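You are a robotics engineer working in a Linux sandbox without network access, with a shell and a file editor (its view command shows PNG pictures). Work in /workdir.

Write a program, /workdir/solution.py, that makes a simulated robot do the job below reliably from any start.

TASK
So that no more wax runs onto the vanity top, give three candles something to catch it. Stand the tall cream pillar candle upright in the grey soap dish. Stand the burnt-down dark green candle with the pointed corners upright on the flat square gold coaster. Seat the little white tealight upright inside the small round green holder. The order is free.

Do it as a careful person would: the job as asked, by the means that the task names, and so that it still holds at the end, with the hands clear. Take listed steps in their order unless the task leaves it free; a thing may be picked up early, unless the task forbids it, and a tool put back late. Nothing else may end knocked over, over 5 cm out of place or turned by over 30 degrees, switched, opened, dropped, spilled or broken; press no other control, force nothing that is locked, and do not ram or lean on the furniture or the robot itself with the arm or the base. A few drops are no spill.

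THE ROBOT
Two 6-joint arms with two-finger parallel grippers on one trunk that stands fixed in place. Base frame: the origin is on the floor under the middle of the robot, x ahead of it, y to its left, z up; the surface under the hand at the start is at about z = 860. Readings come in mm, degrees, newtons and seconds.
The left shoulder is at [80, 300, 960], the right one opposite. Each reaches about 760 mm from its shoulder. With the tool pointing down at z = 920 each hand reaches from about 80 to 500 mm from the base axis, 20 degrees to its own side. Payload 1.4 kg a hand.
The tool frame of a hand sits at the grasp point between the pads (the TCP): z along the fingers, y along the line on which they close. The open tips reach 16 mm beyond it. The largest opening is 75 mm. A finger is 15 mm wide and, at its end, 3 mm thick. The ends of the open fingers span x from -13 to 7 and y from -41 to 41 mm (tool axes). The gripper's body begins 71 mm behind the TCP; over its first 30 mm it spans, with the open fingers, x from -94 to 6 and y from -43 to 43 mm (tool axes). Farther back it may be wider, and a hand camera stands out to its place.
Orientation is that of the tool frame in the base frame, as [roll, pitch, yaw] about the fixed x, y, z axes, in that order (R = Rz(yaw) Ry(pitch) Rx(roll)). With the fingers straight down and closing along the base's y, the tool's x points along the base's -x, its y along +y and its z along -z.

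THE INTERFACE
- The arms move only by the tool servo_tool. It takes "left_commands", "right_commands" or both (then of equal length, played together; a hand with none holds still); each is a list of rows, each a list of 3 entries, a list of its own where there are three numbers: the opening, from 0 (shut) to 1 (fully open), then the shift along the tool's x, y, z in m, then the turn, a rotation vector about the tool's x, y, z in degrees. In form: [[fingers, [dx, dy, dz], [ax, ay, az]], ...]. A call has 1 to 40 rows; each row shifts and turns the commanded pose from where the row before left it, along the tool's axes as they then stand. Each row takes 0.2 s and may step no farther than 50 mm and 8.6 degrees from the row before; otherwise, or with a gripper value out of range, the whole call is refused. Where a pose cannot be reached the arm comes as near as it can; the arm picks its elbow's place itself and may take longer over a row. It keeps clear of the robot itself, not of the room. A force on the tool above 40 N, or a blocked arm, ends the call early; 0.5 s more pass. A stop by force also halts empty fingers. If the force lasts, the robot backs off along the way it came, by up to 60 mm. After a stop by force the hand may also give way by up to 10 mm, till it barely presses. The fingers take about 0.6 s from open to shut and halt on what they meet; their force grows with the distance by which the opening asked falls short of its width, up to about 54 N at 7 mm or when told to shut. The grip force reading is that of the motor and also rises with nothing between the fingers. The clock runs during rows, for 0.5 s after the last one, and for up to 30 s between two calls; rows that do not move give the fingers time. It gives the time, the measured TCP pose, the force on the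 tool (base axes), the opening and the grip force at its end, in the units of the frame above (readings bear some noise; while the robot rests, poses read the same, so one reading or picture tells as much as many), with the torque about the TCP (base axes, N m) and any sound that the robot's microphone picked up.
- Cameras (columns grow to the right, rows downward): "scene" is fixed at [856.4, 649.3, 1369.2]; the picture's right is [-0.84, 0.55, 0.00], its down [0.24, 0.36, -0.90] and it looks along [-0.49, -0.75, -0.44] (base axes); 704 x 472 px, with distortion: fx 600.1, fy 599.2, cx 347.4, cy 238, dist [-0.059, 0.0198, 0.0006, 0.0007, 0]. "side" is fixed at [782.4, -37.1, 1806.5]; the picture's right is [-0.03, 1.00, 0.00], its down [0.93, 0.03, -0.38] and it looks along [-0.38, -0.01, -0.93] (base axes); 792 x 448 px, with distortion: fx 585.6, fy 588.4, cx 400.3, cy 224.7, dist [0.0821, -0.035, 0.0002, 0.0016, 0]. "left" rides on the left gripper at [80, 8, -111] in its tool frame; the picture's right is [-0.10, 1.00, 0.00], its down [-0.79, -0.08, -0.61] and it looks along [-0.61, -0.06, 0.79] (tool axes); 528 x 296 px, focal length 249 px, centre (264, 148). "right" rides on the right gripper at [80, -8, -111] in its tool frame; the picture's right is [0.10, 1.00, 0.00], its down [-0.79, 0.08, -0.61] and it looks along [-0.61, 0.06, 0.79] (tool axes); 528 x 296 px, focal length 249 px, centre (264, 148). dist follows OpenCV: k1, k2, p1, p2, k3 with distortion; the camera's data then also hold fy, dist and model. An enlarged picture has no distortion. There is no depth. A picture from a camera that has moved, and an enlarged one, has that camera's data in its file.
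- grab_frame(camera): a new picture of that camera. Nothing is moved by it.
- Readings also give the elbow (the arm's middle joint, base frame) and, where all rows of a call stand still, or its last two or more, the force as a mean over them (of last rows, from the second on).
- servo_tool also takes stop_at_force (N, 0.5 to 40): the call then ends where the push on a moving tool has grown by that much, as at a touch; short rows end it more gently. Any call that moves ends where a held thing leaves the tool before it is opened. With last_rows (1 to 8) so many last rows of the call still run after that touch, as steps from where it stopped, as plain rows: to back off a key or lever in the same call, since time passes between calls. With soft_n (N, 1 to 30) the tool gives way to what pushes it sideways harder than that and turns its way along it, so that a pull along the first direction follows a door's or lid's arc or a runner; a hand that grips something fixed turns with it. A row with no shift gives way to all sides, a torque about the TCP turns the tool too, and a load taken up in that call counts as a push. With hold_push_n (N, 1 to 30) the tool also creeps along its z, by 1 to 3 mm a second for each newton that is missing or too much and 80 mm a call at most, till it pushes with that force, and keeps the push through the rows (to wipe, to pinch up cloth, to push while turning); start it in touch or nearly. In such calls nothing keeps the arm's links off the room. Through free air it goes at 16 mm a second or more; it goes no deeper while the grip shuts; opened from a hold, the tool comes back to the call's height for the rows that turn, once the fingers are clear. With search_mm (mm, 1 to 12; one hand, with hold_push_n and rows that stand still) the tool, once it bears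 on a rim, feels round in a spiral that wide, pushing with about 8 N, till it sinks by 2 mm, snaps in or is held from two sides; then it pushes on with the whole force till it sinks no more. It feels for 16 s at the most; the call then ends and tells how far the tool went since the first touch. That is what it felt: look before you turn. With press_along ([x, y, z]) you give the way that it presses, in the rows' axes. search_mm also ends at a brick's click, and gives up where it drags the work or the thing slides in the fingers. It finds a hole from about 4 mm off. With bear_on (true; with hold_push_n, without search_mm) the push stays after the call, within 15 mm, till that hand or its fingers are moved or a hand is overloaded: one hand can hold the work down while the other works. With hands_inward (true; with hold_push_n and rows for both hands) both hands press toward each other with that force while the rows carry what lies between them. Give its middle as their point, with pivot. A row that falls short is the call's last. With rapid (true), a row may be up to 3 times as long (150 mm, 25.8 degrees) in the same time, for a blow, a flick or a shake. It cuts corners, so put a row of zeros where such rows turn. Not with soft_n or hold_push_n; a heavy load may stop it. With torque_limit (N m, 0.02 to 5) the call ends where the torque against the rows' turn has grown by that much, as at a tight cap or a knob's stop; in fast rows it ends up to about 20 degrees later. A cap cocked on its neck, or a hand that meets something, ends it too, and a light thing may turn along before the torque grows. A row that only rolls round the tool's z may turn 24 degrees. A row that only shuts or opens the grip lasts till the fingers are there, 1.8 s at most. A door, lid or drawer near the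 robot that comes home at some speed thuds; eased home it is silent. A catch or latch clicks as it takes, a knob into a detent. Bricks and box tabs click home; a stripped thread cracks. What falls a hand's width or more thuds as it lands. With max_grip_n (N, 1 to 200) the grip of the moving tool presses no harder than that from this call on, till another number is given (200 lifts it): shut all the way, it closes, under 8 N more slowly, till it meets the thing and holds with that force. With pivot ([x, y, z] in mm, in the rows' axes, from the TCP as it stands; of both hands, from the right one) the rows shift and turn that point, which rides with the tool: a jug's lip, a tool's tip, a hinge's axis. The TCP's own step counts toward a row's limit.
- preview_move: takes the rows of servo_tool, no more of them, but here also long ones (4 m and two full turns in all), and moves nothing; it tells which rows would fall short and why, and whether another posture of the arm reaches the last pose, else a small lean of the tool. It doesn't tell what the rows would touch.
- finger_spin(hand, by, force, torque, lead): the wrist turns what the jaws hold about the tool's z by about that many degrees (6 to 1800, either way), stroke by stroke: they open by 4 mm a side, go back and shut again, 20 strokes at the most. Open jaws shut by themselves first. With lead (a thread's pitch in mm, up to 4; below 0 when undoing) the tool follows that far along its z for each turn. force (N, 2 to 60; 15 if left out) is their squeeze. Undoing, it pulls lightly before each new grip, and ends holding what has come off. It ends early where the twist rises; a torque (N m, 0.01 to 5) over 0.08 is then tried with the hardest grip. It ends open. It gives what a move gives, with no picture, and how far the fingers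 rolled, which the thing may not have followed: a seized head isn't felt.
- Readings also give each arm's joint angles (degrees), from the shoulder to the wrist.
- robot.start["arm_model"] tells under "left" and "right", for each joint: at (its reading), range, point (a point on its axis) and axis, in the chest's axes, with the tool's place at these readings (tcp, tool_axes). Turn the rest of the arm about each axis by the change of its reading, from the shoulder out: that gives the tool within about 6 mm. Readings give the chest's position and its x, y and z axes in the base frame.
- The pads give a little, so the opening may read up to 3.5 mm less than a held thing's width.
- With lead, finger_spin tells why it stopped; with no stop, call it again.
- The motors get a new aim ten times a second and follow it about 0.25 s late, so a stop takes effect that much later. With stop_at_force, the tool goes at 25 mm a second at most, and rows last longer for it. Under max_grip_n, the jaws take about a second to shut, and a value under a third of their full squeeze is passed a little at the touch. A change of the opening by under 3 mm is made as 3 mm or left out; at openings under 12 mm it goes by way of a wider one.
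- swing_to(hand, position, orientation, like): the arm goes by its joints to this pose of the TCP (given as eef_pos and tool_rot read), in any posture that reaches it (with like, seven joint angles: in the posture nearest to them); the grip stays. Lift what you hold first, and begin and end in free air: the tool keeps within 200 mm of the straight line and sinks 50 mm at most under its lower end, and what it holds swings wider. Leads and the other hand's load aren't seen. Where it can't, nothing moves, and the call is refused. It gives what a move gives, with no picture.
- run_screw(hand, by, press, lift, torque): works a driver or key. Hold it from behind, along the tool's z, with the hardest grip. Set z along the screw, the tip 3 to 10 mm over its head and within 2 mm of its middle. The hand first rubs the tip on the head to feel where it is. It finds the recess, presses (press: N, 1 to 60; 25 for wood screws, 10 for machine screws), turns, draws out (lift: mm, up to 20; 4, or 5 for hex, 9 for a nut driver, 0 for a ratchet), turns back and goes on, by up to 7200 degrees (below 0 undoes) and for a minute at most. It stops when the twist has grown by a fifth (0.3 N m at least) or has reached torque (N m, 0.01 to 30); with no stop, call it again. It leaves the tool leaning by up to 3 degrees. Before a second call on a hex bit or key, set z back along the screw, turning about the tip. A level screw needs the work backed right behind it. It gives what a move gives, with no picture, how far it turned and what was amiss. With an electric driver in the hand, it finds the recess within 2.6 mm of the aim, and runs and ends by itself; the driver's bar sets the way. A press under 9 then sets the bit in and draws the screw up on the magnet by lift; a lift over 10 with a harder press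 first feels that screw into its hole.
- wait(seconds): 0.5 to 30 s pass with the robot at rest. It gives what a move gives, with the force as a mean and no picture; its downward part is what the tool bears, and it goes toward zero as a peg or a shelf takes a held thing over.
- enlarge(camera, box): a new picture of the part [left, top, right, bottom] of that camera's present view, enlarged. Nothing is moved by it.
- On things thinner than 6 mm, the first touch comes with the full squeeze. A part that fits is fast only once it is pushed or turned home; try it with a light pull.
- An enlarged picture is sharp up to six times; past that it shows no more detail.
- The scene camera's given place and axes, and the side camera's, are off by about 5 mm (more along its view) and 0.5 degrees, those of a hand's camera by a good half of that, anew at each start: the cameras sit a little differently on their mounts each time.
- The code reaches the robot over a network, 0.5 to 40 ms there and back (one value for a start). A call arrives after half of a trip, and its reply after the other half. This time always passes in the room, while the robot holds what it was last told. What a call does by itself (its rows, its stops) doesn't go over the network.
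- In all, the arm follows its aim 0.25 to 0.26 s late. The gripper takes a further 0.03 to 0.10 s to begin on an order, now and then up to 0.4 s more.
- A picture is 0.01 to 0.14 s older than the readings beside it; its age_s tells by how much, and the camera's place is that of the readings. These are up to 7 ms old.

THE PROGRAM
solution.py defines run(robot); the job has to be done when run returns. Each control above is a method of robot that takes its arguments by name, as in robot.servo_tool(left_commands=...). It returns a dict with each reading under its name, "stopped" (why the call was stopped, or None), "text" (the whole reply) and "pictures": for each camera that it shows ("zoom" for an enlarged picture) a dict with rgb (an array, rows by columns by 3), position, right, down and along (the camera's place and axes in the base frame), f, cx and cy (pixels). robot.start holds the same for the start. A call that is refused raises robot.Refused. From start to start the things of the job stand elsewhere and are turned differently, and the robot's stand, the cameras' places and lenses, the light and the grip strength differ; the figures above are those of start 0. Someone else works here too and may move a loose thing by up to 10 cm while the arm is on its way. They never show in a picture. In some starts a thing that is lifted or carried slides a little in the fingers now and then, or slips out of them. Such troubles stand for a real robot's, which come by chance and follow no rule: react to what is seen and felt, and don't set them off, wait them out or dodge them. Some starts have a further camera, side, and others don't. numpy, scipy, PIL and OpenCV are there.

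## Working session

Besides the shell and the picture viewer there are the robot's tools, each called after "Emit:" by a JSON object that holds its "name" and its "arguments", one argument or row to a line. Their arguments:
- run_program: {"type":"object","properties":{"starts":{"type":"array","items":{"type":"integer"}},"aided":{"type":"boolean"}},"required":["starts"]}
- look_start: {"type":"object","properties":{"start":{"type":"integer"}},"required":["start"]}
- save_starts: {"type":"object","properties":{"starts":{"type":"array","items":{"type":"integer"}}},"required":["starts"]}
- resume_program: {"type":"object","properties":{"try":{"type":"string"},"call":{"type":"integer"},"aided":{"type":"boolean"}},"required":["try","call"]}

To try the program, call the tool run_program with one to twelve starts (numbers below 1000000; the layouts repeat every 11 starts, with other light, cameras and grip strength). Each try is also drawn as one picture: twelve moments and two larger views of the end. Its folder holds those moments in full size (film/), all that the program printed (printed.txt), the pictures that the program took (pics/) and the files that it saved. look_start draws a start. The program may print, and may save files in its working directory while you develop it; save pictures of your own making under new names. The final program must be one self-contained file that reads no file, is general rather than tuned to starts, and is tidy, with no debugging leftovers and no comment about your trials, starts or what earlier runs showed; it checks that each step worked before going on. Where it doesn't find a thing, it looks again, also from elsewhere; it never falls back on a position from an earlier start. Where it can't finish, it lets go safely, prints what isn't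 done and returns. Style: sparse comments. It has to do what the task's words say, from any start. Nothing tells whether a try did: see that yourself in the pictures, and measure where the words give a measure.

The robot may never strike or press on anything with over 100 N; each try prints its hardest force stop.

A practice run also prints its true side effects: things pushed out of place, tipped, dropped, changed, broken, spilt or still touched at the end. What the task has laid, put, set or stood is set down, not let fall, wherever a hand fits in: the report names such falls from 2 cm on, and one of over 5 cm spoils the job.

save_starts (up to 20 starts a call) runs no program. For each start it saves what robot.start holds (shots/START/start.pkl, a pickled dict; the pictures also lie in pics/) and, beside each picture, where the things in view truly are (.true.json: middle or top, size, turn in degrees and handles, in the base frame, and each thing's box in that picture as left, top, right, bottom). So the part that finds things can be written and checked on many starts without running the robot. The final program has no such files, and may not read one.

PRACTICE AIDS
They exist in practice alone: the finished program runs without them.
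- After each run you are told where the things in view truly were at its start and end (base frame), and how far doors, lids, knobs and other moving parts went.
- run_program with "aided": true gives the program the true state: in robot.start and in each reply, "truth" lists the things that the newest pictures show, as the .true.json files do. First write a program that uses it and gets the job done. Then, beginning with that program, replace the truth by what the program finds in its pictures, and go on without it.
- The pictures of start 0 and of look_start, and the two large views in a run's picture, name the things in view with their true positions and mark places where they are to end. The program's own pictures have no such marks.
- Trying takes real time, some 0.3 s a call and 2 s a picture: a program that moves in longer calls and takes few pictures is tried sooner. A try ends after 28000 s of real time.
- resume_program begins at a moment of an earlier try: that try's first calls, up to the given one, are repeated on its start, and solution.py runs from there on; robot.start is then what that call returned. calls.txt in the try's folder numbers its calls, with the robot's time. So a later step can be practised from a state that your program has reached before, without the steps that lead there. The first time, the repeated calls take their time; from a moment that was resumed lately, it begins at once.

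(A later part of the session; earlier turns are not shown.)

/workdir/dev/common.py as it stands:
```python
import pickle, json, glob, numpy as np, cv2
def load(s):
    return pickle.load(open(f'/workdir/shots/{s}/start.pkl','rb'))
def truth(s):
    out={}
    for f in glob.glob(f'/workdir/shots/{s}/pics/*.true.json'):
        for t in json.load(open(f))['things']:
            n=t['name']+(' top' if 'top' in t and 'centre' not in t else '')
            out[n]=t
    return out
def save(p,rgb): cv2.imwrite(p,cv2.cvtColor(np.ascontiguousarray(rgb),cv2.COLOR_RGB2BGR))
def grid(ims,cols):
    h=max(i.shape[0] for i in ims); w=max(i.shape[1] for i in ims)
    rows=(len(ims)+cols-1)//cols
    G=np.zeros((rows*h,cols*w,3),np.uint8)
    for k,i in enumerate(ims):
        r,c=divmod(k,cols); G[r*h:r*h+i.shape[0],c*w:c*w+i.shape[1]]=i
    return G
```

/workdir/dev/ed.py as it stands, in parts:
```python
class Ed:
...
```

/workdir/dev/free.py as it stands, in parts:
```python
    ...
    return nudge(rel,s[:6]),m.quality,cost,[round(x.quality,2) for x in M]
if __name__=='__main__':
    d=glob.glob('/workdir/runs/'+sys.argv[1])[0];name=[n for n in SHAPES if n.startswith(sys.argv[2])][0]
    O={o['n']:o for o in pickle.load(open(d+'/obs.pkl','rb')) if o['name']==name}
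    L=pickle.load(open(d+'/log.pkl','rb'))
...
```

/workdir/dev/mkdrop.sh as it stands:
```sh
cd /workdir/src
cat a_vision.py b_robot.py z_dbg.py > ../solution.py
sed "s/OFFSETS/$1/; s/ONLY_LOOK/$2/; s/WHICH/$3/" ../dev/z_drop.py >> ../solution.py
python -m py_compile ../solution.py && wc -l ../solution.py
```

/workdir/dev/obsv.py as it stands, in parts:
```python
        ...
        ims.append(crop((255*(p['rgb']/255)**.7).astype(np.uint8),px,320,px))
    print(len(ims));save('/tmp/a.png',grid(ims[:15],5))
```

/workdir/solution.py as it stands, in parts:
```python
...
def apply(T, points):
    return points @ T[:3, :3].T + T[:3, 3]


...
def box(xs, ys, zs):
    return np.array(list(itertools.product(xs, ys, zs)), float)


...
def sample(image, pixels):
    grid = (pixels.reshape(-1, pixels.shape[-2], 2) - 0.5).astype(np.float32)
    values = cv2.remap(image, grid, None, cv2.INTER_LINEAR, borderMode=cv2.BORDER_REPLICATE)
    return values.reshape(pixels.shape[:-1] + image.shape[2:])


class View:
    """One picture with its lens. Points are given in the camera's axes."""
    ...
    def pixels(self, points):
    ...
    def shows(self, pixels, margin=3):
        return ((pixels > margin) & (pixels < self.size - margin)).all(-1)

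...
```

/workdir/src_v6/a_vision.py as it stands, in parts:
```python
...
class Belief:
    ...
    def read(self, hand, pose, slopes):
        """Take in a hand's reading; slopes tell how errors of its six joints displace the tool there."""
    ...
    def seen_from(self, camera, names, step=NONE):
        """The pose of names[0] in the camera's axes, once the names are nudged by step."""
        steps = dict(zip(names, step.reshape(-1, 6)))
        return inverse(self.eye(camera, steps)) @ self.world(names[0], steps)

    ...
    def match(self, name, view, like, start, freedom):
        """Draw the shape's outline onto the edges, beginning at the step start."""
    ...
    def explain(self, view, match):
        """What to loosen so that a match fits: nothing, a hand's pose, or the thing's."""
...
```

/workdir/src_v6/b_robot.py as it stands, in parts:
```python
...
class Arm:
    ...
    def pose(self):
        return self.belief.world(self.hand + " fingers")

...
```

Emit:
{"name": "run_program", "arguments": {
  "starts": [0,1,2,3,4,5,6,7],
  "aided": true
}}

```text
start 0: the program ran to its end; ended at 84 s after 84 calls; force stops 0; side effects: none; picture: runs/031_start0/film.png
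truly, at the start (base frame, mm): pillar candle middle [652.0, 69.0, 919.0], turned 171.0 degrees; soap dish middle [525.0, 165.0, 872.0], turned 53.0 degrees; burnt-down candle middle [650.0, -132.0, 892.0], turned -90.0 degrees; candle coaster middle [590.0, -270.0, 861.0], turned -90.0 degrees; tealight middle [470.0, -287.0, 868.0], turned 102.0 degrees; tealight holder top [552.0, -81.0, 868.0], turned 137.0 degrees; lighter safety slide middle [490.0, -534.0, 882.0], slid to 0.0 (shut 0.0, open 10.0); tealight holder middle [552.0, -81.0, 873.0], turned 137.0 degrees; candle lighter middle [490.0, -604.0, 870.0], turned -90.0 degrees; face cloth middle [518.0, 548.0, 863.0], its own corners [[425.0, 645.0, 863.0], [419.0, 461.0, 864.0], [605.0, 454.0, 863.0], [610.0, 638.0, 863.0]], 100% lying open; plastic scraper middle [570.0, -535.0, 867.0], turned -90.0 degrees; lighter button middle [490.0, -584.0, 884.0], slid to -0.0 (shut 0.0, open 5.0); small dish middle [705.0, -395.0, 875.0], turned -90.0 degrees; corner cabinet drawer middle [700.0, -555.0, 737.0], slid to 0.0 (shut 0.0, open 615.0); candle snuffer middle [763.0, 90.0, 877.0], turned 88.0 degrees; top vanity drawer middle [701.0, -20.0, 742.0], slid to 0.0 (shut 0.0, open 615.0)
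truly, at the end (base frame, mm): pillar candle middle [521.0, 161.0, 929.0], turned 171.0 degrees; soap dish middle [524.0, 165.0, 872.0], turned 54.0 degrees; burnt-down candle middle [650.0, -132.0, 892.0], turned -90.0 degrees; candle coaster middle [590.0, -270.0, 861.0], turned -90.0 degrees; tealight middle [470.0, -287.0, 868.0], turned 102.0 degrees; tealight holder top [552.0, -81.0, 868.0], turned 137.0 degrees; lighter safety slide middle [490.0, -534.0, 882.0], slid to 0.0 (shut 0.0, open 10.0); candle lighter middle [490.0, -604.0, 870.0], turned -90.0 degrees; lighter button middle [490.0, -584.0, 884.0], slid to -0.0 (shut 0.0, open 5.0); face cloth middle [518.0, 548.0, 863.0], its own corners [[425.0, 645.0, 863.0], [419.0, 461.0, 864.0], [605.0, 454.0, 863.0], [610.0, 638.0, 863.0]], 100% lying open; plastic scraper middle [570.0, -535.0, 867.0], turned -90.0 degrees; tealight holder middle [552.0, -81.0, 873.0], turned 137.0 degrees
truly, parts that move: lighter safety slide slides from 0 (shut) to 10 (open) mm: 0 at the start, 0 to 0 on the way, 0 at the end; lighter button slides from 0 (shut) to 5 (open) mm: -0 at the start, -0 to -0 on the way, -0 at the end; corner cabinet drawer slides from 0 (shut) to 615 (open) mm: 0 at the start, 0 to 0 on the way, 0 at the end; top vanity drawer slides from 0 (shut) to 615 (open) mm: 0 at the start, 0 to 0 on the way, 0 at the end; spray bottle trigger turns from 0 (shut) to 20 (open) degrees: -0 at the start, -0 to -0 on the way, -0 at the end; second vanity drawer slides from 0 (shut) to 615 (open) mm: 0 at the start, 0 to 0 on the way, 0 at the end
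DROP 0 14 200
Hitch: forced drop
Done: the pillar candle onto the soap dish
calls 84 pics 52 clock 81.2 cpu 26

start 1: the program ran to its end; ended at 182 s after 218 calls; force stops 0; side effects: none; picture: runs/031_start1/film.png
truly, at the start (base frame, mm): pillar candle middle [586.0, 113.0, 919.0], turned -100.0 degrees; soap dish middle [543.0, 306.0, 872.0], turned 87.0 degrees; burnt-down candle middle [600.0, -32.0, 892.0], turned -90.0 degrees; candle coaster middle [540.0, -170.0, 861.0], turned -90.0 degrees; tealight middle [500.0, -69.0, 868.0], turned 107.0 degrees; tealight holder top [493.0, 98.0, 868.0], turned -11.0 degrees; lighter safety slide middle [440.0, -434.0, 882.0], slid to 0.0 (shut 0.0, open 10.0); candle lighter middle [440.0, -504.0, 870.0], turned -90.0 degrees; plastic scraper middle [520.0, -435.0, 867.0], turned -90.0 degrees; lighter button middle [440.0, -484.0, 884.0], slid to -0.0 (shut 0.0, open 5.0); tealight holder middle [493.0, 98.0, 873.0], turned -11.0 degrees; small dish middle [655.0, -295.0, 875.0], turned -90.0 degrees; corner cabinet drawer middle [650.0, -455.0, 737.0], slid to 0.0 (shut 0.0, open 615.0); candle snuffer middle [713.0, 190.0, 877.0], turned 88.0 degrees; face cloth middle [468.0, 648.0, 863.0], its own corners [[375.0, 745.0, 863.0], [369.0, 561.0, 864.0], [555.0, 554.0, 863.0], [560.0, 738.0, 863.0]], 100% lying open; top vanity drawer middle [651.0, 80.0, 742.0], slid to 0.0 (shut 0.0, open 615.0)
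truly, at the end (base frame, mm): pillar candle middle [542.0, 307.0, 929.0], turned -83.0 degrees; soap dish middle [542.0, 307.0, 872.0], turned 88.0 degrees; burnt-down candle middle [600.0, -32.0, 892.0], turned -90.0 degrees; candle coaster middle [540.0, -170.0, 861.0], turned -90.0 degrees; tealight middle [500.0, -69.0, 868.0], turned 107.0 degrees; tealight holder top [493.0, 98.0, 868.0], turned -11.0 degrees; lighter safety slide middle [440.0, -434.0, 882.0], slid to 0.0 (shut 0.0, open 10.0); candle lighter middle [440.0, -504.0, 870.0], turned -90.0 degrees; lighter button middle [440.0, -484.0, 884.0], slid to -0.0 (shut 0.0, open 5.0); plastic scraper middle [520.0, -435.0, 867.0], turned -90.0 degrees; tealight holder middle [493.0, 98.0, 873.0], turned -11.0 degrees; small dish middle [655.0, -295.0, 875.0], turned -90.0 degrees; face cloth middle [468.0, 648.0, 863.0], its own corners [[375.0, 745.0, 863.0], [369.0, 561.0, 864.0], [555.0, 554.0, 863.0], [560.0, 738.0, 863.0]], 100% lying open; vanity light switch middle [150.0, -735.0, 1175.0], turned to 25.0 degrees (shut -25.0, open 25.0)
truly, parts that move: lighter safety slide slides from 0 (shut) to 10 (open) mm: 0 at the start, 0 to 0 on the way, 0 at the end; lighter button slides from 0 (shut) to 5 (open) mm: -0 at the start, -0 to -0 on the way, -0 at the end; corner cabinet drawer slides from 0 (shut) to 615 (open) mm: 0 at the start, 0 to 0 on the way, 0 at the end; top vanity drawer slides from 0 (shut) to 615 (open) mm: 0 at the start, 0 to 0 on the way, 0 at the end; cool shot button slides from 0 (shut) to 4 (open) mm: -0 at the start, -0 to -0 on the way, -0 at the end; vanity light switch turns from -25 (shut) to 25 (open) degrees: 25 at the start, 25 to 25 on the way, 25 at the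 end; soap pump slides from 0 (shut) to 9 (open) mm: -0 at the start, -0 to -0 on the way, -0 at the end; spray bottle trigger turns from 0 (shut) to 20 (open) degrees: -0 at the start, -0 to -0 on the way, -0 at the end
DROP 1 22 100
Hitch: forced drop
Done: the pillar candle onto the soap dish
calls 218 pics 141 clock 180.5 cpu 59

start 2: the program ran to its end; ended at 156 s after 173 calls; force stops 0; side effects: pillar tipped; picture: runs/031_start2/film.png
truly, at the start (base frame, mm): pillar candle middle [617.0, 147.0, 919.0], turned 16.0 degrees; soap dish middle [480.0, 365.0, 872.0], turned 75.0 degrees; burnt-down candle middle [600.0, 18.0, 892.0], turned -90.0 degrees; candle coaster middle [540.0, -120.0, 861.0], turned -90.0 degrees; tealight middle [476.0, -37.0, 868.0], turned 27.0 degrees; tealight holder top [462.0, 138.0, 868.0], turned 155.0 degrees; lighter safety slide middle [440.0, -384.0, 882.0], slid to 0.0 (shut 0.0, open 10.0); candle lighter middle [440.0, -454.0, 870.0], turned -90.0 degrees; lighter button middle [440.0, -434.0, 884.0], slid to -0.0 (shut 0.0, open 5.0); plastic scraper middle [520.0, -385.0, 867.0], turned -90.0 degrees; tealight holder middle [462.0, 138.0, 873.0], turned 155.0 degrees; small dish middle [655.0, -245.0, 875.0], turned -90.0 degrees; corner cabinet drawer middle [650.0, -405.0, 737.0], slid to 0.0 (shut 0.0, open 615.0); candle snuffer middle [713.0, 240.0, 877.0], turned 88.0 degrees; hair dryer middle [716.0, -489.0, 883.0], turned -90.0 degrees; top vanity drawer middle [651.0, 130.0, 742.0], slid to 0.0 (shut 0.0, open 615.0)
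truly, at the end (base frame, mm): pillar candle middle [436.0, 465.0, 894.0], turned -89.0 degrees; soap dish middle [480.0, 365.0, 872.0], turned 75.0 degrees; burnt-down candle middle [600.0, 18.0, 892.0], turned -90.0 degrees; candle coaster middle [540.0, -120.0, 861.0], turned -90.0 degrees; tealight middle [476.0, -37.0, 868.0], turned 27.0 degrees; tealight holder top [462.0, 138.0, 868.0], turned 155.0 degrees; lighter safety slide middle [440.0, -384.0, 882.0], slid to 0.0 (shut 0.0, open 10.0); lighter button middle [440.0, -434.0, 884.0], slid to -0.0 (shut 0.0, open 5.0); candle lighter middle [440.0, -454.0, 870.0], turned -90.0 degrees; plastic scraper middle [520.0, -385.0, 867.0], turned -90.0 degrees; tealight holder middle [462.0, 138.0, 873.0], turned 155.0 degrees; small dish middle [655.0, -245.0, 875.0], turned -90.0 degrees; hair dryer middle [716.0, -489.0, 883.0], turned -90.0 degrees
truly, parts that move: lighter safety slide slides from 0 (shut) to 10 (open) mm: 0 at the start, 0 to 0 on the way, 0 at the end; lighter button slides from 0 (shut) to 5 (open) mm: -0 at the start, -0 to -0 on the way, -0 at the end; corner cabinet drawer slides from 0 (shut) to 615 (open) mm: 0 at the start, 0 to 0 on the way, 0 at the end; top vanity drawer slides from 0 (shut) to 615 (open) mm: 0 at the start, 0 to 0 on the way, 0 at the end; cool shot button slides from 0 (shut) to 4 (open) mm: -0 at the start, -0 to -0 on the way, -0 at the end; hair dryer switch slides from 0 (shut) to 28 (open) mm: 0 at the start, 0 to 0 on the way, 0 at the end; candle warmer switch slides from 0 (shut) to 17 (open) mm: 0 at the start, 0 to 0 on the way, 0 at the end; vanity light switch turns from -25 (shut) to 25 (open) degrees: 25 at the start, 25 to 25 on the way, 25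 at the end
DROP 2 30 0
Hitch: forced drop
Hitch: the pillar candle is not in sight
Hitch: the pillar candle is not in sight
Hitch: the pillar candle is not in sight
Hitch: the pillar candle is not in sight
Hitch: the pillar candle is not in sight
NOT done: the pillar candle onto the soap dish
calls 173 pics 120 clock 155.7 cpu 57

start 3: the program ran to its end; ended at 151 s after 182 calls; force stops 0; side effects: none; picture: runs/031_start3/film.png
truly, at the start (base frame, mm): pillar candle middle [617.0, 230.0, 919.0], turned 68.0 degrees; soap dish middle [412.0, 340.0, 872.0], turned 60.0 degrees; burnt-down candle middle [600.0, 18.0, 892.0], turned -90.0 degrees; candle coaster middle [540.0, -120.0, 861.0], turned -90.0 degrees; tealight middle [433.0, 9.0, 868.0], turned -47.0 degrees; tealight holder top [410.0, 114.0, 868.0], turned -121.0 degrees; lighter safety slide middle [440.0, -384.0, 882.0], slid to 0.0 (shut 0.0, open 10.0); candle lighter middle [440.0, -454.0, 870.0], turned -90.0 degrees; lighter button middle [440.0, -434.0, 884.0], slid to -0.0 (shut 0.0, open 5.0); plastic scraper middle [520.0, -385.0, 867.0], turned -90.0 degrees; tealight holder middle [410.0, 114.0, 873.0], turned -121.0 degrees; small dish middle [655.0, -245.0, 875.0], turned -90.0 degrees; corner cabinet drawer middle [650.0, -405.0, 737.0], slid to 0.0 (shut 0.0, open 615.0); hair dryer middle [716.0, -489.0, 883.0], turned -90.0 degrees; cool shot button middle [701.0, -508.0, 887.0], slid to -0.0 (shut 0.0, open 4.0); hair dryer switch middle [712.0, -529.0, 907.0], slid to 0.0 (shut 0.0, open 28.0)
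truly, at the end (base frame, mm): pillar candle middle [410.0, 338.0, 929.0], turned 130.0 degrees; soap dish middle [410.0, 339.0, 872.0], turned 59.0 degrees; burnt-down candle middle [600.0, 18.0, 892.0], turned -90.0 degrees; candle coaster middle [540.0, -120.0, 861.0], turned -90.0 degrees; tealight middle [433.0, 9.0, 868.0], turned -47.0 degrees; tealight holder top [410.0, 114.0, 868.0], turned -121.0 degrees; lighter safety slide middle [440.0, -384.0, 882.0], slid to 0.0 (shut 0.0, open 10.0); lighter button middle [440.0, -434.0, 884.0], slid to -0.0 (shut 0.0, open 5.0); candle lighter middle [440.0, -454.0, 870.0], turned -90.0 degrees; plastic scraper middle [520.0, -385.0, 867.0], turned -90.0 degrees; tealight holder middle [410.0, 114.0, 873.0], turned -121.0 degrees; small dish middle [655.0, -245.0, 875.0], turned -90.0 degrees; hair dryer middle [716.0, -489.0, 883.0], turned -90.0 degrees
truly, parts that move: lighter safety slide slides from 0 (shut) to 10 (open) mm: 0 at the start, 0 to 0 on the way, 0 at the end; lighter button slides from 0 (shut) to 5 (open) mm: -0 at the start, -0 to -0 on the way, -0 at the end; corner cabinet drawer slides from 0 (shut) to 615 (open) mm: 0 at the start, 0 to 0 on the way, 0 at the end; cool shot button slides from 0 (shut) to 4 (open) mm: -0 at the start, -0 to -0 on the way, -0 at the end; hair dryer switch slides from 0 (shut) to 28 (open) mm: 0 at the start, 0 to 0 on the way, 0 at the end; top vanity drawer slides from 0 (shut) to 615 (open) mm: 0 at the start, 0 to 0 on the way, 0 at the end
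DROP 3 38 290
Hitch: forced drop
Done: the pillar candle onto the soap dish
calls 182 pics 113 clock 149.1 cpu 42

start 4: the program ran to its end; ended at 162 s after 172 calls; force stops 0; side effects: none; picture: runs/031_start4/film.png
truly, at the start (base frame, mm): pillar candle middle [683.0, 252.0, 919.0], turned 4.0 degrees; soap dish middle [555.0, 312.0, 872.0], turned -101.0 degrees; burnt-down candle middle [650.0, -32.0, 892.0], turned -90.0 degrees; candle coaster middle [590.0, -170.0, 861.0], turned -90.0 degrees; tealight middle [498.0, -106.0, 868.0], turned -24.0 degrees; tealight holder top [512.0, 16.0, 868.0], turned 90.0 degrees; lighter safety slide middle [490.0, -434.0, 882.0], slid to 0.0 (shut 0.0, open 10.0); candle lighter middle [490.0, -504.0, 870.0], turned -90.0 degrees; lighter button middle [490.0, -484.0, 884.0], slid to -0.0 (shut 0.0, open 5.0); plastic scraper middle [570.0, -435.0, 867.0], turned -90.0 degrees; tealight holder middle [512.0, 16.0, 873.0], turned 90.0 degrees; small dish middle [705.0, -295.0, 875.0], turned -90.0 degrees; face cloth middle [518.0, 648.0, 863.0], its own corners [[425.0, 745.0, 863.0], [419.0, 561.0, 864.0], [605.0, 554.0, 863.0], [610.0, 738.0, 863.0]], 100% lying open; corner cabinet drawer middle [700.0, -455.0, 737.0], slid to 0.0 (shut 0.0, open 615.0); candle snuffer middle [763.0, 190.0, 877.0], turned 88.0 degrees; top vanity drawer middle [701.0, 80.0, 742.0], slid to 0.0 (shut 0.0, open 615.0)
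truly, at the end (base frame, mm): pillar candle middle [555.0, 312.0, 929.0], turned 9.0 degrees; soap dish middle [555.0, 312.0, 872.0], turned -101.0 degrees; burnt-down candle middle [650.0, -32.0, 892.0], turned -90.0 degrees; candle coaster middle [590.0, -170.0, 861.0], turned -90.0 degrees; tealight middle [498.0, -106.0, 868.0], turned -24.0 degrees; tealight holder top [512.0, 16.0, 868.0], turned 90.0 degrees; lighter safety slide middle [490.0, -434.0, 882.0], slid to 0.0 (shut 0.0, open 10.0); candle lighter middle [490.0, -504.0, 870.0], turned -90.0 degrees; lighter button middle [490.0, -484.0, 884.0], slid to -0.0 (shut 0.0, open 5.0); plastic scraper middle [570.0, -435.0, 867.0], turned -90.0 degrees; vanity light switch middle [200.0, -735.0, 1175.0], turned to 25.0 degrees (shut -25.0, open 25.0); tealight holder middle [512.0, 16.0, 873.0], turned 90.0 degrees; face cloth middle [518.0, 648.0, 863.0], its own corners [[425.0, 745.0, 863.0], [419.0, 561.0, 864.0], [605.0, 554.0, 863.0], [610.0, 738.0, 863.0]], 100% lying open
truly, parts that move: lighter safety slide slides from 0 (shut) to 10 (open) mm: 0 at the start, 0 to 0 on the way, 0 at the end; lighter button slides from 0 (shut) to 5 (open) mm: -0 at the start, -0 to -0 on the way, -0 at the end; corner cabinet drawer slides from 0 (shut) to 615 (open) mm: 0 at the start, 0 to 0 on the way, 0 at the end; top vanity drawer slides from 0 (shut) to 615 (open) mm: 0 at the start, 0 to 0 on the way, 0 at the end; cool shot button slides from 0 (shut) to 4 (open) mm: -0 at the start, -0 to -0 on the way, -0 at the end; vanity light switch turns from -25 (shut) to 25 (open) degrees: 25 at the start, 25 to 25 on the way, 25 at the end; spray bottle trigger turns from 0 (shut) to 20 (open) degrees: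 -0 at the start, -0 to -0 on the way, -0 at the end; toothbrush button slides from 0 (shut) to 2 (open) mm: -0 at the start, -0 to -0 on the way, -0 at the end
DROP 4 46 45
Hitch: forced drop
Done: the pillar candle onto the soap dish
calls 172 pics 96 clock 160.4 cpu 43

start 5: the program ran to its end; ended at 244 s after 273 calls; force stops 0; side effects: pillar tipped; picture: runs/031_start5/film.png
truly, at the start (base frame, mm): pillar candle middle [625.0, 158.0, 919.0], turned -75.0 degrees; soap dish middle [434.0, 319.0, 872.0], turned -9.0 degrees; burnt-down candle middle [600.0, -32.0, 892.0], turned -90.0 degrees; candle coaster middle [540.0, -170.0, 861.0], turned -90.0 degrees; tealight middle [457.0, 69.0, 868.0], turned -150.0 degrees; tealight holder top [378.0, 89.0, 868.0], turned -174.0 degrees; lighter safety slide middle [440.0, -434.0, 882.0], slid to 0.0 (shut 0.0, open 10.0); candle lighter middle [440.0, -504.0, 870.0], turned -90.0 degrees; plastic scraper middle [520.0, -435.0, 867.0], turned -90.0 degrees; lighter button middle [440.0, -484.0, 884.0], slid to -0.0 (shut 0.0, open 5.0); tealight holder middle [378.0, 89.0, 873.0], turned -174.0 degrees; small dish middle [655.0, -295.0, 875.0], turned -90.0 degrees; corner cabinet drawer middle [650.0, -455.0, 737.0], slid to 0.0 (shut 0.0, open 615.0); hair dryer middle [716.0, -539.0, 883.0], turned -90.0 degrees; face cloth middle [468.0, 648.0, 863.0], its own corners [[375.0, 745.0, 863.0], [369.0, 561.0, 864.0], [555.0, 554.0, 863.0], [560.0, 738.0, 863.0]], 100% lying open; bath oil bottle middle [789.0, -291.0, 919.0], turned -125.0 degrees
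truly, at the end (base frame, mm): pillar candle middle [566.0, 260.0, 894.0], turned -107.0 degrees; soap dish middle [434.0, 319.0, 872.0], turned -9.0 degrees; burnt-down candle middle [600.0, -32.0, 892.0], turned -90.0 degrees; candle coaster middle [540.0, -170.0, 861.0], turned -90.0 degrees; tealight middle [457.0, 69.0, 868.0], turned -150.0 degrees; tealight holder top [378.0, 89.0, 868.0], turned -174.0 degrees; candle lighter middle [440.0, -504.0, 870.0], turned -90.0 degrees; lighter button middle [440.0, -484.0, 884.0], slid to -0.0 (shut 0.0, open 5.0); tealight holder middle [378.0, 89.0, 873.0], turned -174.0 degrees; plastic scraper middle [520.0, -435.0, 867.0], turned -90.0 degrees; small dish middle [655.0, -295.0, 875.0], turned -90.0 degrees; face cloth middle [468.0, 648.0, 863.0], its own corners [[375.0, 745.0, 863.0], [369.0, 561.0, 864.0], [555.0, 554.0, 863.0], [560.0, 738.0, 863.0]], 100% lying open; vanity light switch middle [150.0, -735.0, 1175.0], turned to 25.0 degrees (shut -25.0, open 25.0)
truly, parts that move: lighter safety slide slides from 0 (shut) to 10 (open) mm: 0 at the start, 0 to 0 on the way, 0 at the end; lighter button slides from 0 (shut) to 5 (open) mm: -0 at the start, -0 to -0 on the way, -0 at the end; corner cabinet drawer slides from 0 (shut) to 615 (open) mm: 0 at the start, 0 to 0 on the way, 0 at the end; cool shot button slides from 0 (shut) to 4 (open) mm: -0 at the start, -0 to -0 on the way, -0 at the end; top vanity drawer slides from 0 (shut) to 615 (open) mm: 0 at the start, 0 to 0 on the way, 0 at the end; spray bottle trigger turns from 0 (shut) to 20 (open) degrees: -0 at the start, -0 to -0 on the way, -0 at the end; vanity light switch turns from -25 (shut) to 25 (open) degrees: 25 at the start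, 25 to 25 on the way, 25 at the end; soap pump slides from 0 (shut) to 9 (open) mm: -0 at the start, -0 to -0 on the way, -0 at the end
Hitch: the pillar candle slid in the fingers
DROP 5 55 -40
Hitch: forced drop
Hitch: the left hand doesn't see the pillar candle where it was
Hitch: the pillar candle is not in sight
Hitch: the pillar candle is not in sight
Hitch: the pillar candle is not in sight
NOT done: the pillar candle onto the soap dish
calls 273 pics 172 clock 243.6 cpu 74

start 6: the program ran to its end; ended at 154 s after 196 calls; force stops 0; side effects: pillar tipped; picture: runs/031_start6/film.png
truly, at the start (base frame, mm): pillar candle middle [589.0, 153.0, 919.0], turned -69.0 degrees; soap dish middle [458.0, 224.0, 872.0], turned -176.0 degrees; burnt-down candle middle [600.0, -32.0, 892.0], turned -90.0 degrees; candle coaster middle [540.0, -170.0, 861.0], turned -90.0 degrees; tealight middle [413.0, -188.0, 868.0], turned 28.0 degrees; tealight holder top [403.0, 22.0, 868.0], turned -78.0 degrees; lighter safety slide middle [440.0, -434.0, 882.0], slid to 0.0 (shut 0.0, open 10.0); candle lighter middle [440.0, -504.0, 870.0], turned -90.0 degrees; plastic scraper middle [520.0, -435.0, 867.0], turned -90.0 degrees; lighter button middle [440.0, -484.0, 884.0], slid to -0.0 (shut 0.0, open 5.0); small dish middle [655.0, -295.0, 875.0], turned -90.0 degrees; tealight holder middle [403.0, 22.0, 873.0], turned -78.0 degrees; corner cabinet drawer middle [650.0, -455.0, 737.0], slid to 0.0 (shut 0.0, open 615.0); hair dryer middle [716.0, -539.0, 883.0], turned -90.0 degrees; face cloth middle [468.0, 648.0, 863.0], its own corners [[375.0, 745.0, 863.0], [369.0, 561.0, 864.0], [555.0, 554.0, 863.0], [560.0, 738.0, 863.0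]], 100% lying open; bath oil bottle middle [789.0, -291.0, 919.0], turned -125.0 degrees
truly, at the end (base frame, mm): pillar candle middle [643.0, 151.0, 894.0], turned -134.0 degrees; soap dish middle [525.0, 247.0, 872.0], turned -179.0 degrees; burnt-down candle middle [600.0, -32.0, 892.0], turned -90.0 degrees; candle coaster middle [540.0, -170.0, 861.0], turned -90.0 degrees; tealight middle [413.0, -188.0, 868.0], turned 28.0 degrees; tealight holder top [403.0, 22.0, 868.0], turned -78.0 degrees; lighter safety slide middle [440.0, -434.0, 882.0], slid to 0.0 (shut 0.0, open 10.0); candle lighter middle [440.0, -504.0, 870.0], turned -90.0 degrees; lighter button middle [440.0, -484.0, 884.0], slid to -0.0 (shut 0.0, open 5.0); plastic scraper middle [520.0, -435.0, 867.0], turned -90.0 degrees; tealight holder middle [403.0, 22.0, 873.0], turned -78.0 degrees; small dish middle [655.0, -295.0, 875.0], turned -90.0 degrees; face cloth middle [468.0, 648.0, 863.0], its own corners [[375.0, 745.0, 863.0], [369.0, 561.0, 864.0], [555.0, 554.0, 863.0], [560.0, 738.0, 863.0]], 100% lying open
truly, parts that move: lighter safety slide slides from 0 (shut) to 10 (open) mm: 0 at the start, 0 to 0 on the way, 0 at the end; lighter button slides from 0 (shut) to 5 (open) mm: -0 at the start, -0 to -0 on the way, -0 at the end; corner cabinet drawer slides from 0 (shut) to 615 (open) mm: 0 at the start, 0 to 0 on the way, 0 at the end; cool shot button slides from 0 (shut) to 4 (open) mm: -0 at the start, -0 to -0 on the way, -0 at the end; top vanity drawer slides from 0 (shut) to 615 (open) mm: 0 at the start, 0 to 0 on the way, 0 at the end; soap pump slides from 0 (shut) to 9 (open) mm: -0 at the start, -0 to -0 on the way, -0 at the end
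DROP 6 65 -30
Hitch: forced drop
Hitch: the pillar candle is not in sight
Hitch: the pillar candle is not in sight
Hitch: the pillar candle is not in sight
Hitch: the pillar candle is not in sight
Hitch: the pillar candle is not in sight
NOT done: the pillar candle onto the soap dish
calls 196 pics 145 clock 153.7 cpu 60

start 7: the program ran to its end; ended at 148 s after 170 calls; force stops 0; side effects: pillar tipped; pillar was dropped, not set down; picture: runs/031_start7/film.png
truly, at the start (base frame, mm): pillar candle middle [652.0, 143.0, 919.0], turned 12.0 degrees; soap dish middle [457.0, 234.0, 872.0], turned 97.0 degrees; burnt-down candle middle [650.0, -82.0, 892.0], turned -90.0 degrees; candle coaster middle [590.0, -220.0, 861.0], turned -90.0 degrees; tealight middle [500.0, -175.0, 868.0], turned 36.0 degrees; tealight holder top [481.0, 77.0, 868.0], turned 166.0 degrees; lighter safety slide middle [490.0, -484.0, 882.0], slid to 0.0 (shut 0.0, open 10.0); candle lighter middle [490.0, -554.0, 870.0], turned -90.0 degrees; plastic scraper middle [570.0, -485.0, 867.0], turned -90.0 degrees; lighter button middle [490.0, -534.0, 884.0], slid to -0.0 (shut 0.0, open 5.0); tealight holder middle [481.0, 77.0, 873.0], turned 166.0 degrees; small dish middle [705.0, -345.0, 875.0], turned -90.0 degrees; face cloth middle [518.0, 598.0, 863.0], its own corners [[425.0, 695.0, 863.0], [419.0, 511.0, 864.0], [605.0, 504.0, 863.0], [610.0, 688.0, 863.0]], 100% lying open; corner cabinet drawer middle [700.0, -505.0, 737.0], slid to 0.0 (shut 0.0, open 615.0); hair dryer middle [766.0, -589.0, 883.0], turned -90.0 degrees; bath oil bottle middle [839.0, -341.0, 919.0], turned -125.0 degrees
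truly, at the end (base frame, mm): pillar candle middle [606.0, 324.0, 894.0], turned -85.0 degrees; soap dish middle [457.0, 234.0, 872.0], turned 97.0 degrees; burnt-down candle middle [650.0, -82.0, 892.0], turned -90.0 degrees; candle coaster middle [590.0, -220.0, 861.0], turned -90.0 degrees; tealight middle [500.0, -175.0, 868.0], turned 36.0 degrees; tealight holder top [481.0, 77.0, 868.0], turned 166.0 degrees; lighter safety slide middle [490.0, -484.0, 882.0], slid to 0.0 (shut 0.0, open 10.0); candle lighter middle [490.0, -554.0, 870.0], turned -90.0 degrees; lighter button middle [490.0, -534.0, 884.0], slid to -0.0 (shut 0.0, open 5.0); tealight holder middle [481.0, 77.0, 873.0], turned 166.0 degrees; plastic scraper middle [570.0, -485.0, 867.0], turned -90.0 degrees; face cloth middle [518.0, 598.0, 863.0], its own corners [[425.0, 695.0, 863.0], [419.0, 511.0, 864.0], [605.0, 504.0, 863.0], [610.0, 688.0, 863.0]], 100% lying open
truly, parts that move: lighter safety slide slides from 0 (shut) to 10 (open) mm: 0 at the start, 0 to 0 on the way, 0 at the end; lighter button slides from 0 (shut) to 5 (open) mm: -0 at the start, -0 to -0 on the way, -0 at the end; corner cabinet drawer slides from 0 (shut) to 615 (open) mm: 0 at the start, 0 to 0 on the way, 0 at the end; top vanity drawer slides from 0 (shut) to 615 (open) mm: 0 at the start, 0 to 0 on the way, 0 at the end; spray bottle trigger turns from 0 (shut) to 20 (open) degrees: -0 at the start, -0 to -0 on the way, -0 at the end
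DROP 7 75 -20
Hitch: forced drop
Hitch: the pillar candle is not in sight
Hitch: the pillar candle is not in sight
Hitch: the pillar candle is not in sight
Hitch: the pillar candle is not in sight
Hitch: the pillar candle is not in sight
NOT done: the pillar candle onto the soap dish
calls 170 pics 119 clock 147.7 cpu 55
```

```bash
cd /workdir; cp final_v6.py solution.py; cat > dev/wick.py <<'EOF'
import sys,glob,pickle,json,os
sys.path.insert(0,'/workdir')
import numpy as np,cv2
from common import grid,save
import final_v6 as S
def patch(view,pose):
    steps=np.arange(-9,9.1,0.5)
    px=view.pixels(S.apply(pose,S.box(steps,steps,(15,)))).reshape(len(steps),-1,2)
    return S.sample(view.rgb,px),view.shows(px).all()
def wick(view,pose):
    p,ok=patch(view,pose);g=p.mean(2)
    closed=cv2.morphologyEx(g,cv2.MORPH_CLOSE,np.ones((9,9),np.uint8))
    return (1-g/closed)[6:-6,6:-6].max(),ok,p
if __name__=='__main__':
    R=[]
    for d in sorted(glob.glob('/workdir/runs/*')):
        if not os.path.exists(d+'/obs.pkl') or os.path.basename(d)[:3]<'014': continue
        for o in pickle.load(open(d+'/obs.pkl','rb')):
            if o['name']!='tealight': continue
            f=glob.glob(d+'/pics/%03d_*.png'%o['n'])
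            if not f: continue
            j=json.load(open(f[0][:-4]+'.json'));j['rgb']=cv2.imread(f[0])[...,::-1]
            if 'f' not in j: print(j.keys());sys.exit()
            v=S.View(o['cam'],j);w,ok,p=wick(v,o['rel'])
            scale=v.focal[0]/S.apply(o['rel'],np.array([0,0,16.]))[2]
            R.append(dict(run=os.path.basename(d),n=o['n'],cam=o['cam'],held=bool(o['held']),scale=scale,w=w,ok=ok,cover=o['cover'],q=o['q'],p=p,z=o['W'][2,3],tilt=(o['truth'] or {}).get('tilt')))
    pickle.dump(R,open('/tmp/wick.pkl','wb'))
    print(len(R),len({r['run'] for r in R}))
    for hand in (0,1):
      for lo,hi in ((0,1),(1,1.5),(1.5,2),(2,3),(3,4),(4,20)):
        w=np.array([r['w'] for r in R if lo<=r['scale']<hi and (r['cam'] in S.HANDS)==hand and r['ok'] and r['cover']>.95 and not r['tilt']==180])
        if len(w): print('hand' if hand else 'fixed',lo,hi,len(w),np.percentile(w,[0,1,5,50,95]).round(2))
EOF
cd dev; python wick.py
```

```text
1373 86
fixed 0 1 241 [0.   0.   0.   0.01 0.09]
fixed 1 1.5 24 [0.02 0.02 0.03 0.17 0.34]
fixed 1.5 2 28 [0.01 0.02 0.03 0.22 0.39]
fixed 2 3 54 [0.03 0.03 0.03 0.29 0.44]
hand 0 1 10 [0.   0.   0.   0.01 0.04]
hand 1 1.5 33 [0.01 0.01 0.01 0.04 0.26]
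hand 1.5 2 29 [0.01 0.02 0.02 0.06 0.38]
hand 2 3 74 [0.02 0.02 0.04 0.26 0.64]
hand 3 4 52 [0.02 0.04 0.07 0.4  0.62]
hand 4 20 104 [0.01 0.02 0.05 0.39 0.63]
```

```bash
cd /workdir/dev; cat obsv.py | head -20; python - <<'EOF'
import pickle,numpy as np,cv2
from common import *
R=pickle.load(open('/tmp/wick.pkl','rb'))
L=sorted([r for r in R if r['scale']>2 and r['ok'] and r['cover']>.95],key=lambda r:r['w'])[:60]
ims=[]
for r in L:
    im=cv2.resize(r['p'].clip(0,255).astype(np.uint8),(110,110))
    cv2.putText(im,'%s %d'%(r['run'].replace('start',''),r['n']),(1,10),0,.35,(255,0,0),1);cv2.putText(im,'%s %.2f s%.1f'%(r['cam'],r['w'],r['scale']),(1,105),0,.35,(0,0,255),1);ims.append(im)
save('/tmp/a.png',grid(ims,12))
EOF
```

```text
import sys,pickle,glob,json
from common import *
exec(open('/workdir/src/a_vision.py').read())
np.set_printoptions(precision=2,suppress=True,linewidth=200)
def pic(d,n):
    C=[int(l.split()[0]) for l in open(d+'/calls.txt') if 'grab_frame' in l or 'enlarge' in l]
    F=sorted(f for f in glob.glob(d+'/pics/*.png') if '/000_' not in f);assert len(F)==len(C),(len(F),len(C))
    f=F[C.index(n)];p=json.load(open(f[:-3]+'json'));p['rgb']=cv2.imread(f)[...,::-1].copy();return p
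def obs(name,pats=('008',)):
    out=[]
    for pat in pats:
      for d in sorted(glob.glob(f'/workdir/runs/{pat}*')):
        try: O=pickle.load(open(d+'/obs.pkl','rb'))
        except Exception: continue
        for o in O:
            if o['name']==name: o['d']=d;out.append(o)
    return out
def crop(rgb,px,size,pts=()):
    c=(px.max(0)+px.min(0))/2;r=(px.max(0)-px.min(0)).max()*.6+3;k=size/2/r
    A=np.array([[k,0,size/2-c[0]*k+(k-1)/2],[0,k,size/2-c[1]*k+(k-1)/2]])
```

View /tmp/a.png

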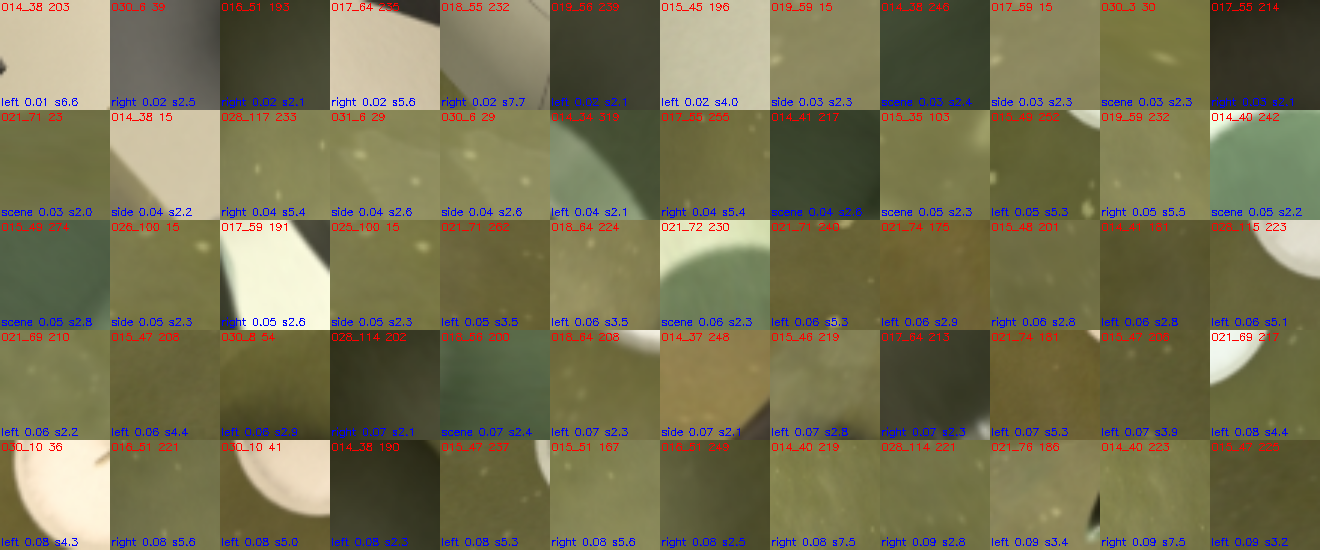

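```bash
cd /workdir/dev; python - <<'EOF'
s=open('wick.py').read()
s=s.replace("""        for o in pickle.load(open(d+'/obs.pkl','rb')):""","""        C=[int(l.split()[0]) for l in open(d+'/calls.txt') if 'grab_frame' in l or 'enlarge' in l]
        F=sorted(f for f in glob.glob(d+'/pics/*.png') if '/000_' not in f)
        if len(F)!=len(C): print('skip',d);continue
        for o in pickle.load(open(d+'/obs.pkl','rb')):""").replace("""f=glob.glob(d+'/pics/%03d_*.png'%o['n'])""","""f=[F[C.index(o['n'])]] if o['n'] in C else None""")
open('wick.py','w').write(s)
EOF
python wick.py; python - <<'EOF'
import pickle,numpy as np,cv2
from common import *
R=pickle.load(open('/tmp/wick.pkl','rb'))
L=sorted([r for r in R if r['scale']>2 and r['ok'] and r['cover']>.95],key=lambda r:r['w'])[:36]
ims=[]
for r in L:
    im=cv2.resize(r['p'].clip(0,255).astype(np.uint8),(110,110))
    cv2.putText(im,'%s %d'%(r['run'].replace('start',''),r['n']),(1,10),0,.35,(255,0,0),1);cv2.putText(im,'%s %.2f s%.1f'%(r['cam'],r['w'],r['scale']),(1,105),0,.35,(0,0,255),1);ims.append(im)
save('/tmp/a.png',grid(ims,12))
EOF
```

```text
2866 86
fixed 0 1 329 [0.   0.   0.   0.07 0.21]
fixed 1 1.5 508 [0.02 0.04 0.07 0.2  0.33]
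fixed 1.5 2 41 [0.08 0.08 0.12 0.31 0.4 ]
fixed 2 3 127 [0.13 0.14 0.2  0.35 0.44]
fixed 3 4 17 [0.32 0.32 0.34 0.4  0.44]
hand 0 1 3 [0.04 0.05 0.06 0.19 0.22]
hand 1 1.5 57 [0.06 0.07 0.09 0.2  0.32]
hand 1.5 2 66 [0.2  0.22 0.23 0.34 0.47]
hand 2 3 484 [0.24 0.29 0.33 0.5  0.66]
hand 3 4 323 [0.24 0.27 0.34 0.49 0.66]
hand 4 20 442 [0.22 0.29 0.33 0.47 0.63]
```

View /tmp/a.png

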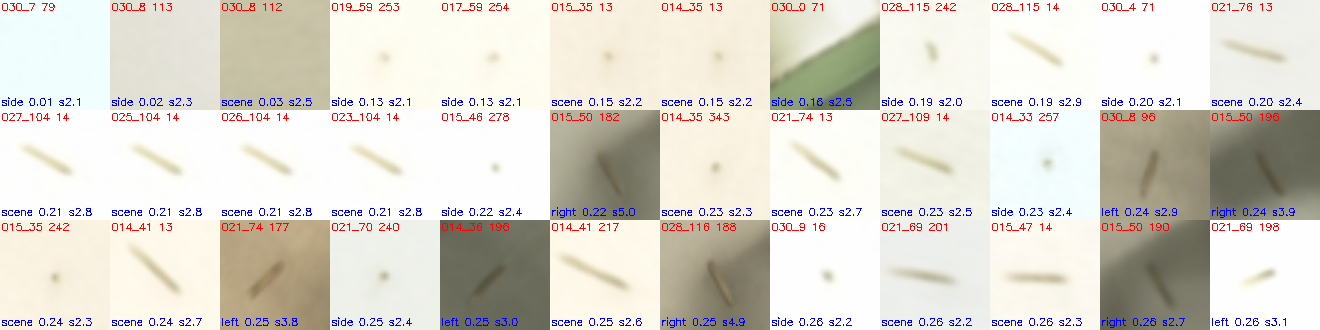

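```bash
cd /workdir/dev; python - <<'EOF'
import pickle,numpy as np
R=pickle.load(open('/tmp/wick.pkl','rb'))
for lo,hi in ((.9,.95),(.8,.9),(.6,.8),(0,.6)):
    w=np.array([r['w'] for r in R if r['scale']>2 and lo<r['cover']<=hi and r['tilt']!=180]);print(lo,hi,len(w),np.sort(w)[:6].round(2))
print([(r['run'],r['cam'],round(r['scale'],1),round(float(r['w']),2)) for r in R if r['tilt']==180])
from ed import Ed
v=Ed('a_vision.py')
v('''    def outline(self, shape, pose, count):''','''    def has_wick(self, pose):
        """Whether a thin dark mark shows in the middle of the face of a tealight at this pose."""
        steps = np.arange(-9, 9.5, 0.5)
        face = self.pixels(apply(pose, box(steps, steps, (15,))))
        grey = sample(self.rgb, face).mean(1).reshape(len(steps), -1)
        wax = cv2.morphologyEx(grey, cv2.MORPH_CLOSE, np.ones((9, 9), np.uint8))
        return (grey < 0.92 * wax)[6:-6, 6:-6].any()

    def outline(self, shape, pose, count):''')
r=Ed('b_robot.py')
r('''            return False
        loose, spread = self.belief.explain(view, match)''','''            return False
        # Upside down, a tealight looks the same but for its wick.
        if name == "tealight" and match.scale > 2 and match.cover > 0.9:
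            if not view.has_wick(self.belief.seen_from(view.camera, match.names, match.step)):
                return False
        loose, spread = self.belief.explain(view, match)''')
EOF
cd /workdir; bash dev/mkdrop.sh "[(6,10),(9,100),(12,200),(18,290),(20,45),(24,135),(28,25),(32,315),(35,80)]" False 2
```

```text
0.9 0.95 27 [0.27 0.34 0.36 0.36 0.36 0.38]
0.8 0.9 52 [0.19 0.3  0.33 0.34 0.34 0.34]
0.6 0.8 90 [0.22 0.27 0.3  0.3  0.33 0.33]
0 0.6 135 [0.03 0.03 0.03 0.03 0.03 0.03]
[('030_start7', 'right', np.float64(3.2), 0.01), ('030_start7', 'scene', np.float64(3.0), 0.02), ('030_start7', 'side', np.float64(2.1), 0.01), ('030_start8', 'left', np.float64(2.8), 0.02), ('030_start8', 'scene', np.float64(2.5), 0.03), ('030_start8', 'side', np.float64(2.3), 0.02)]
1426 ../solution.py
```

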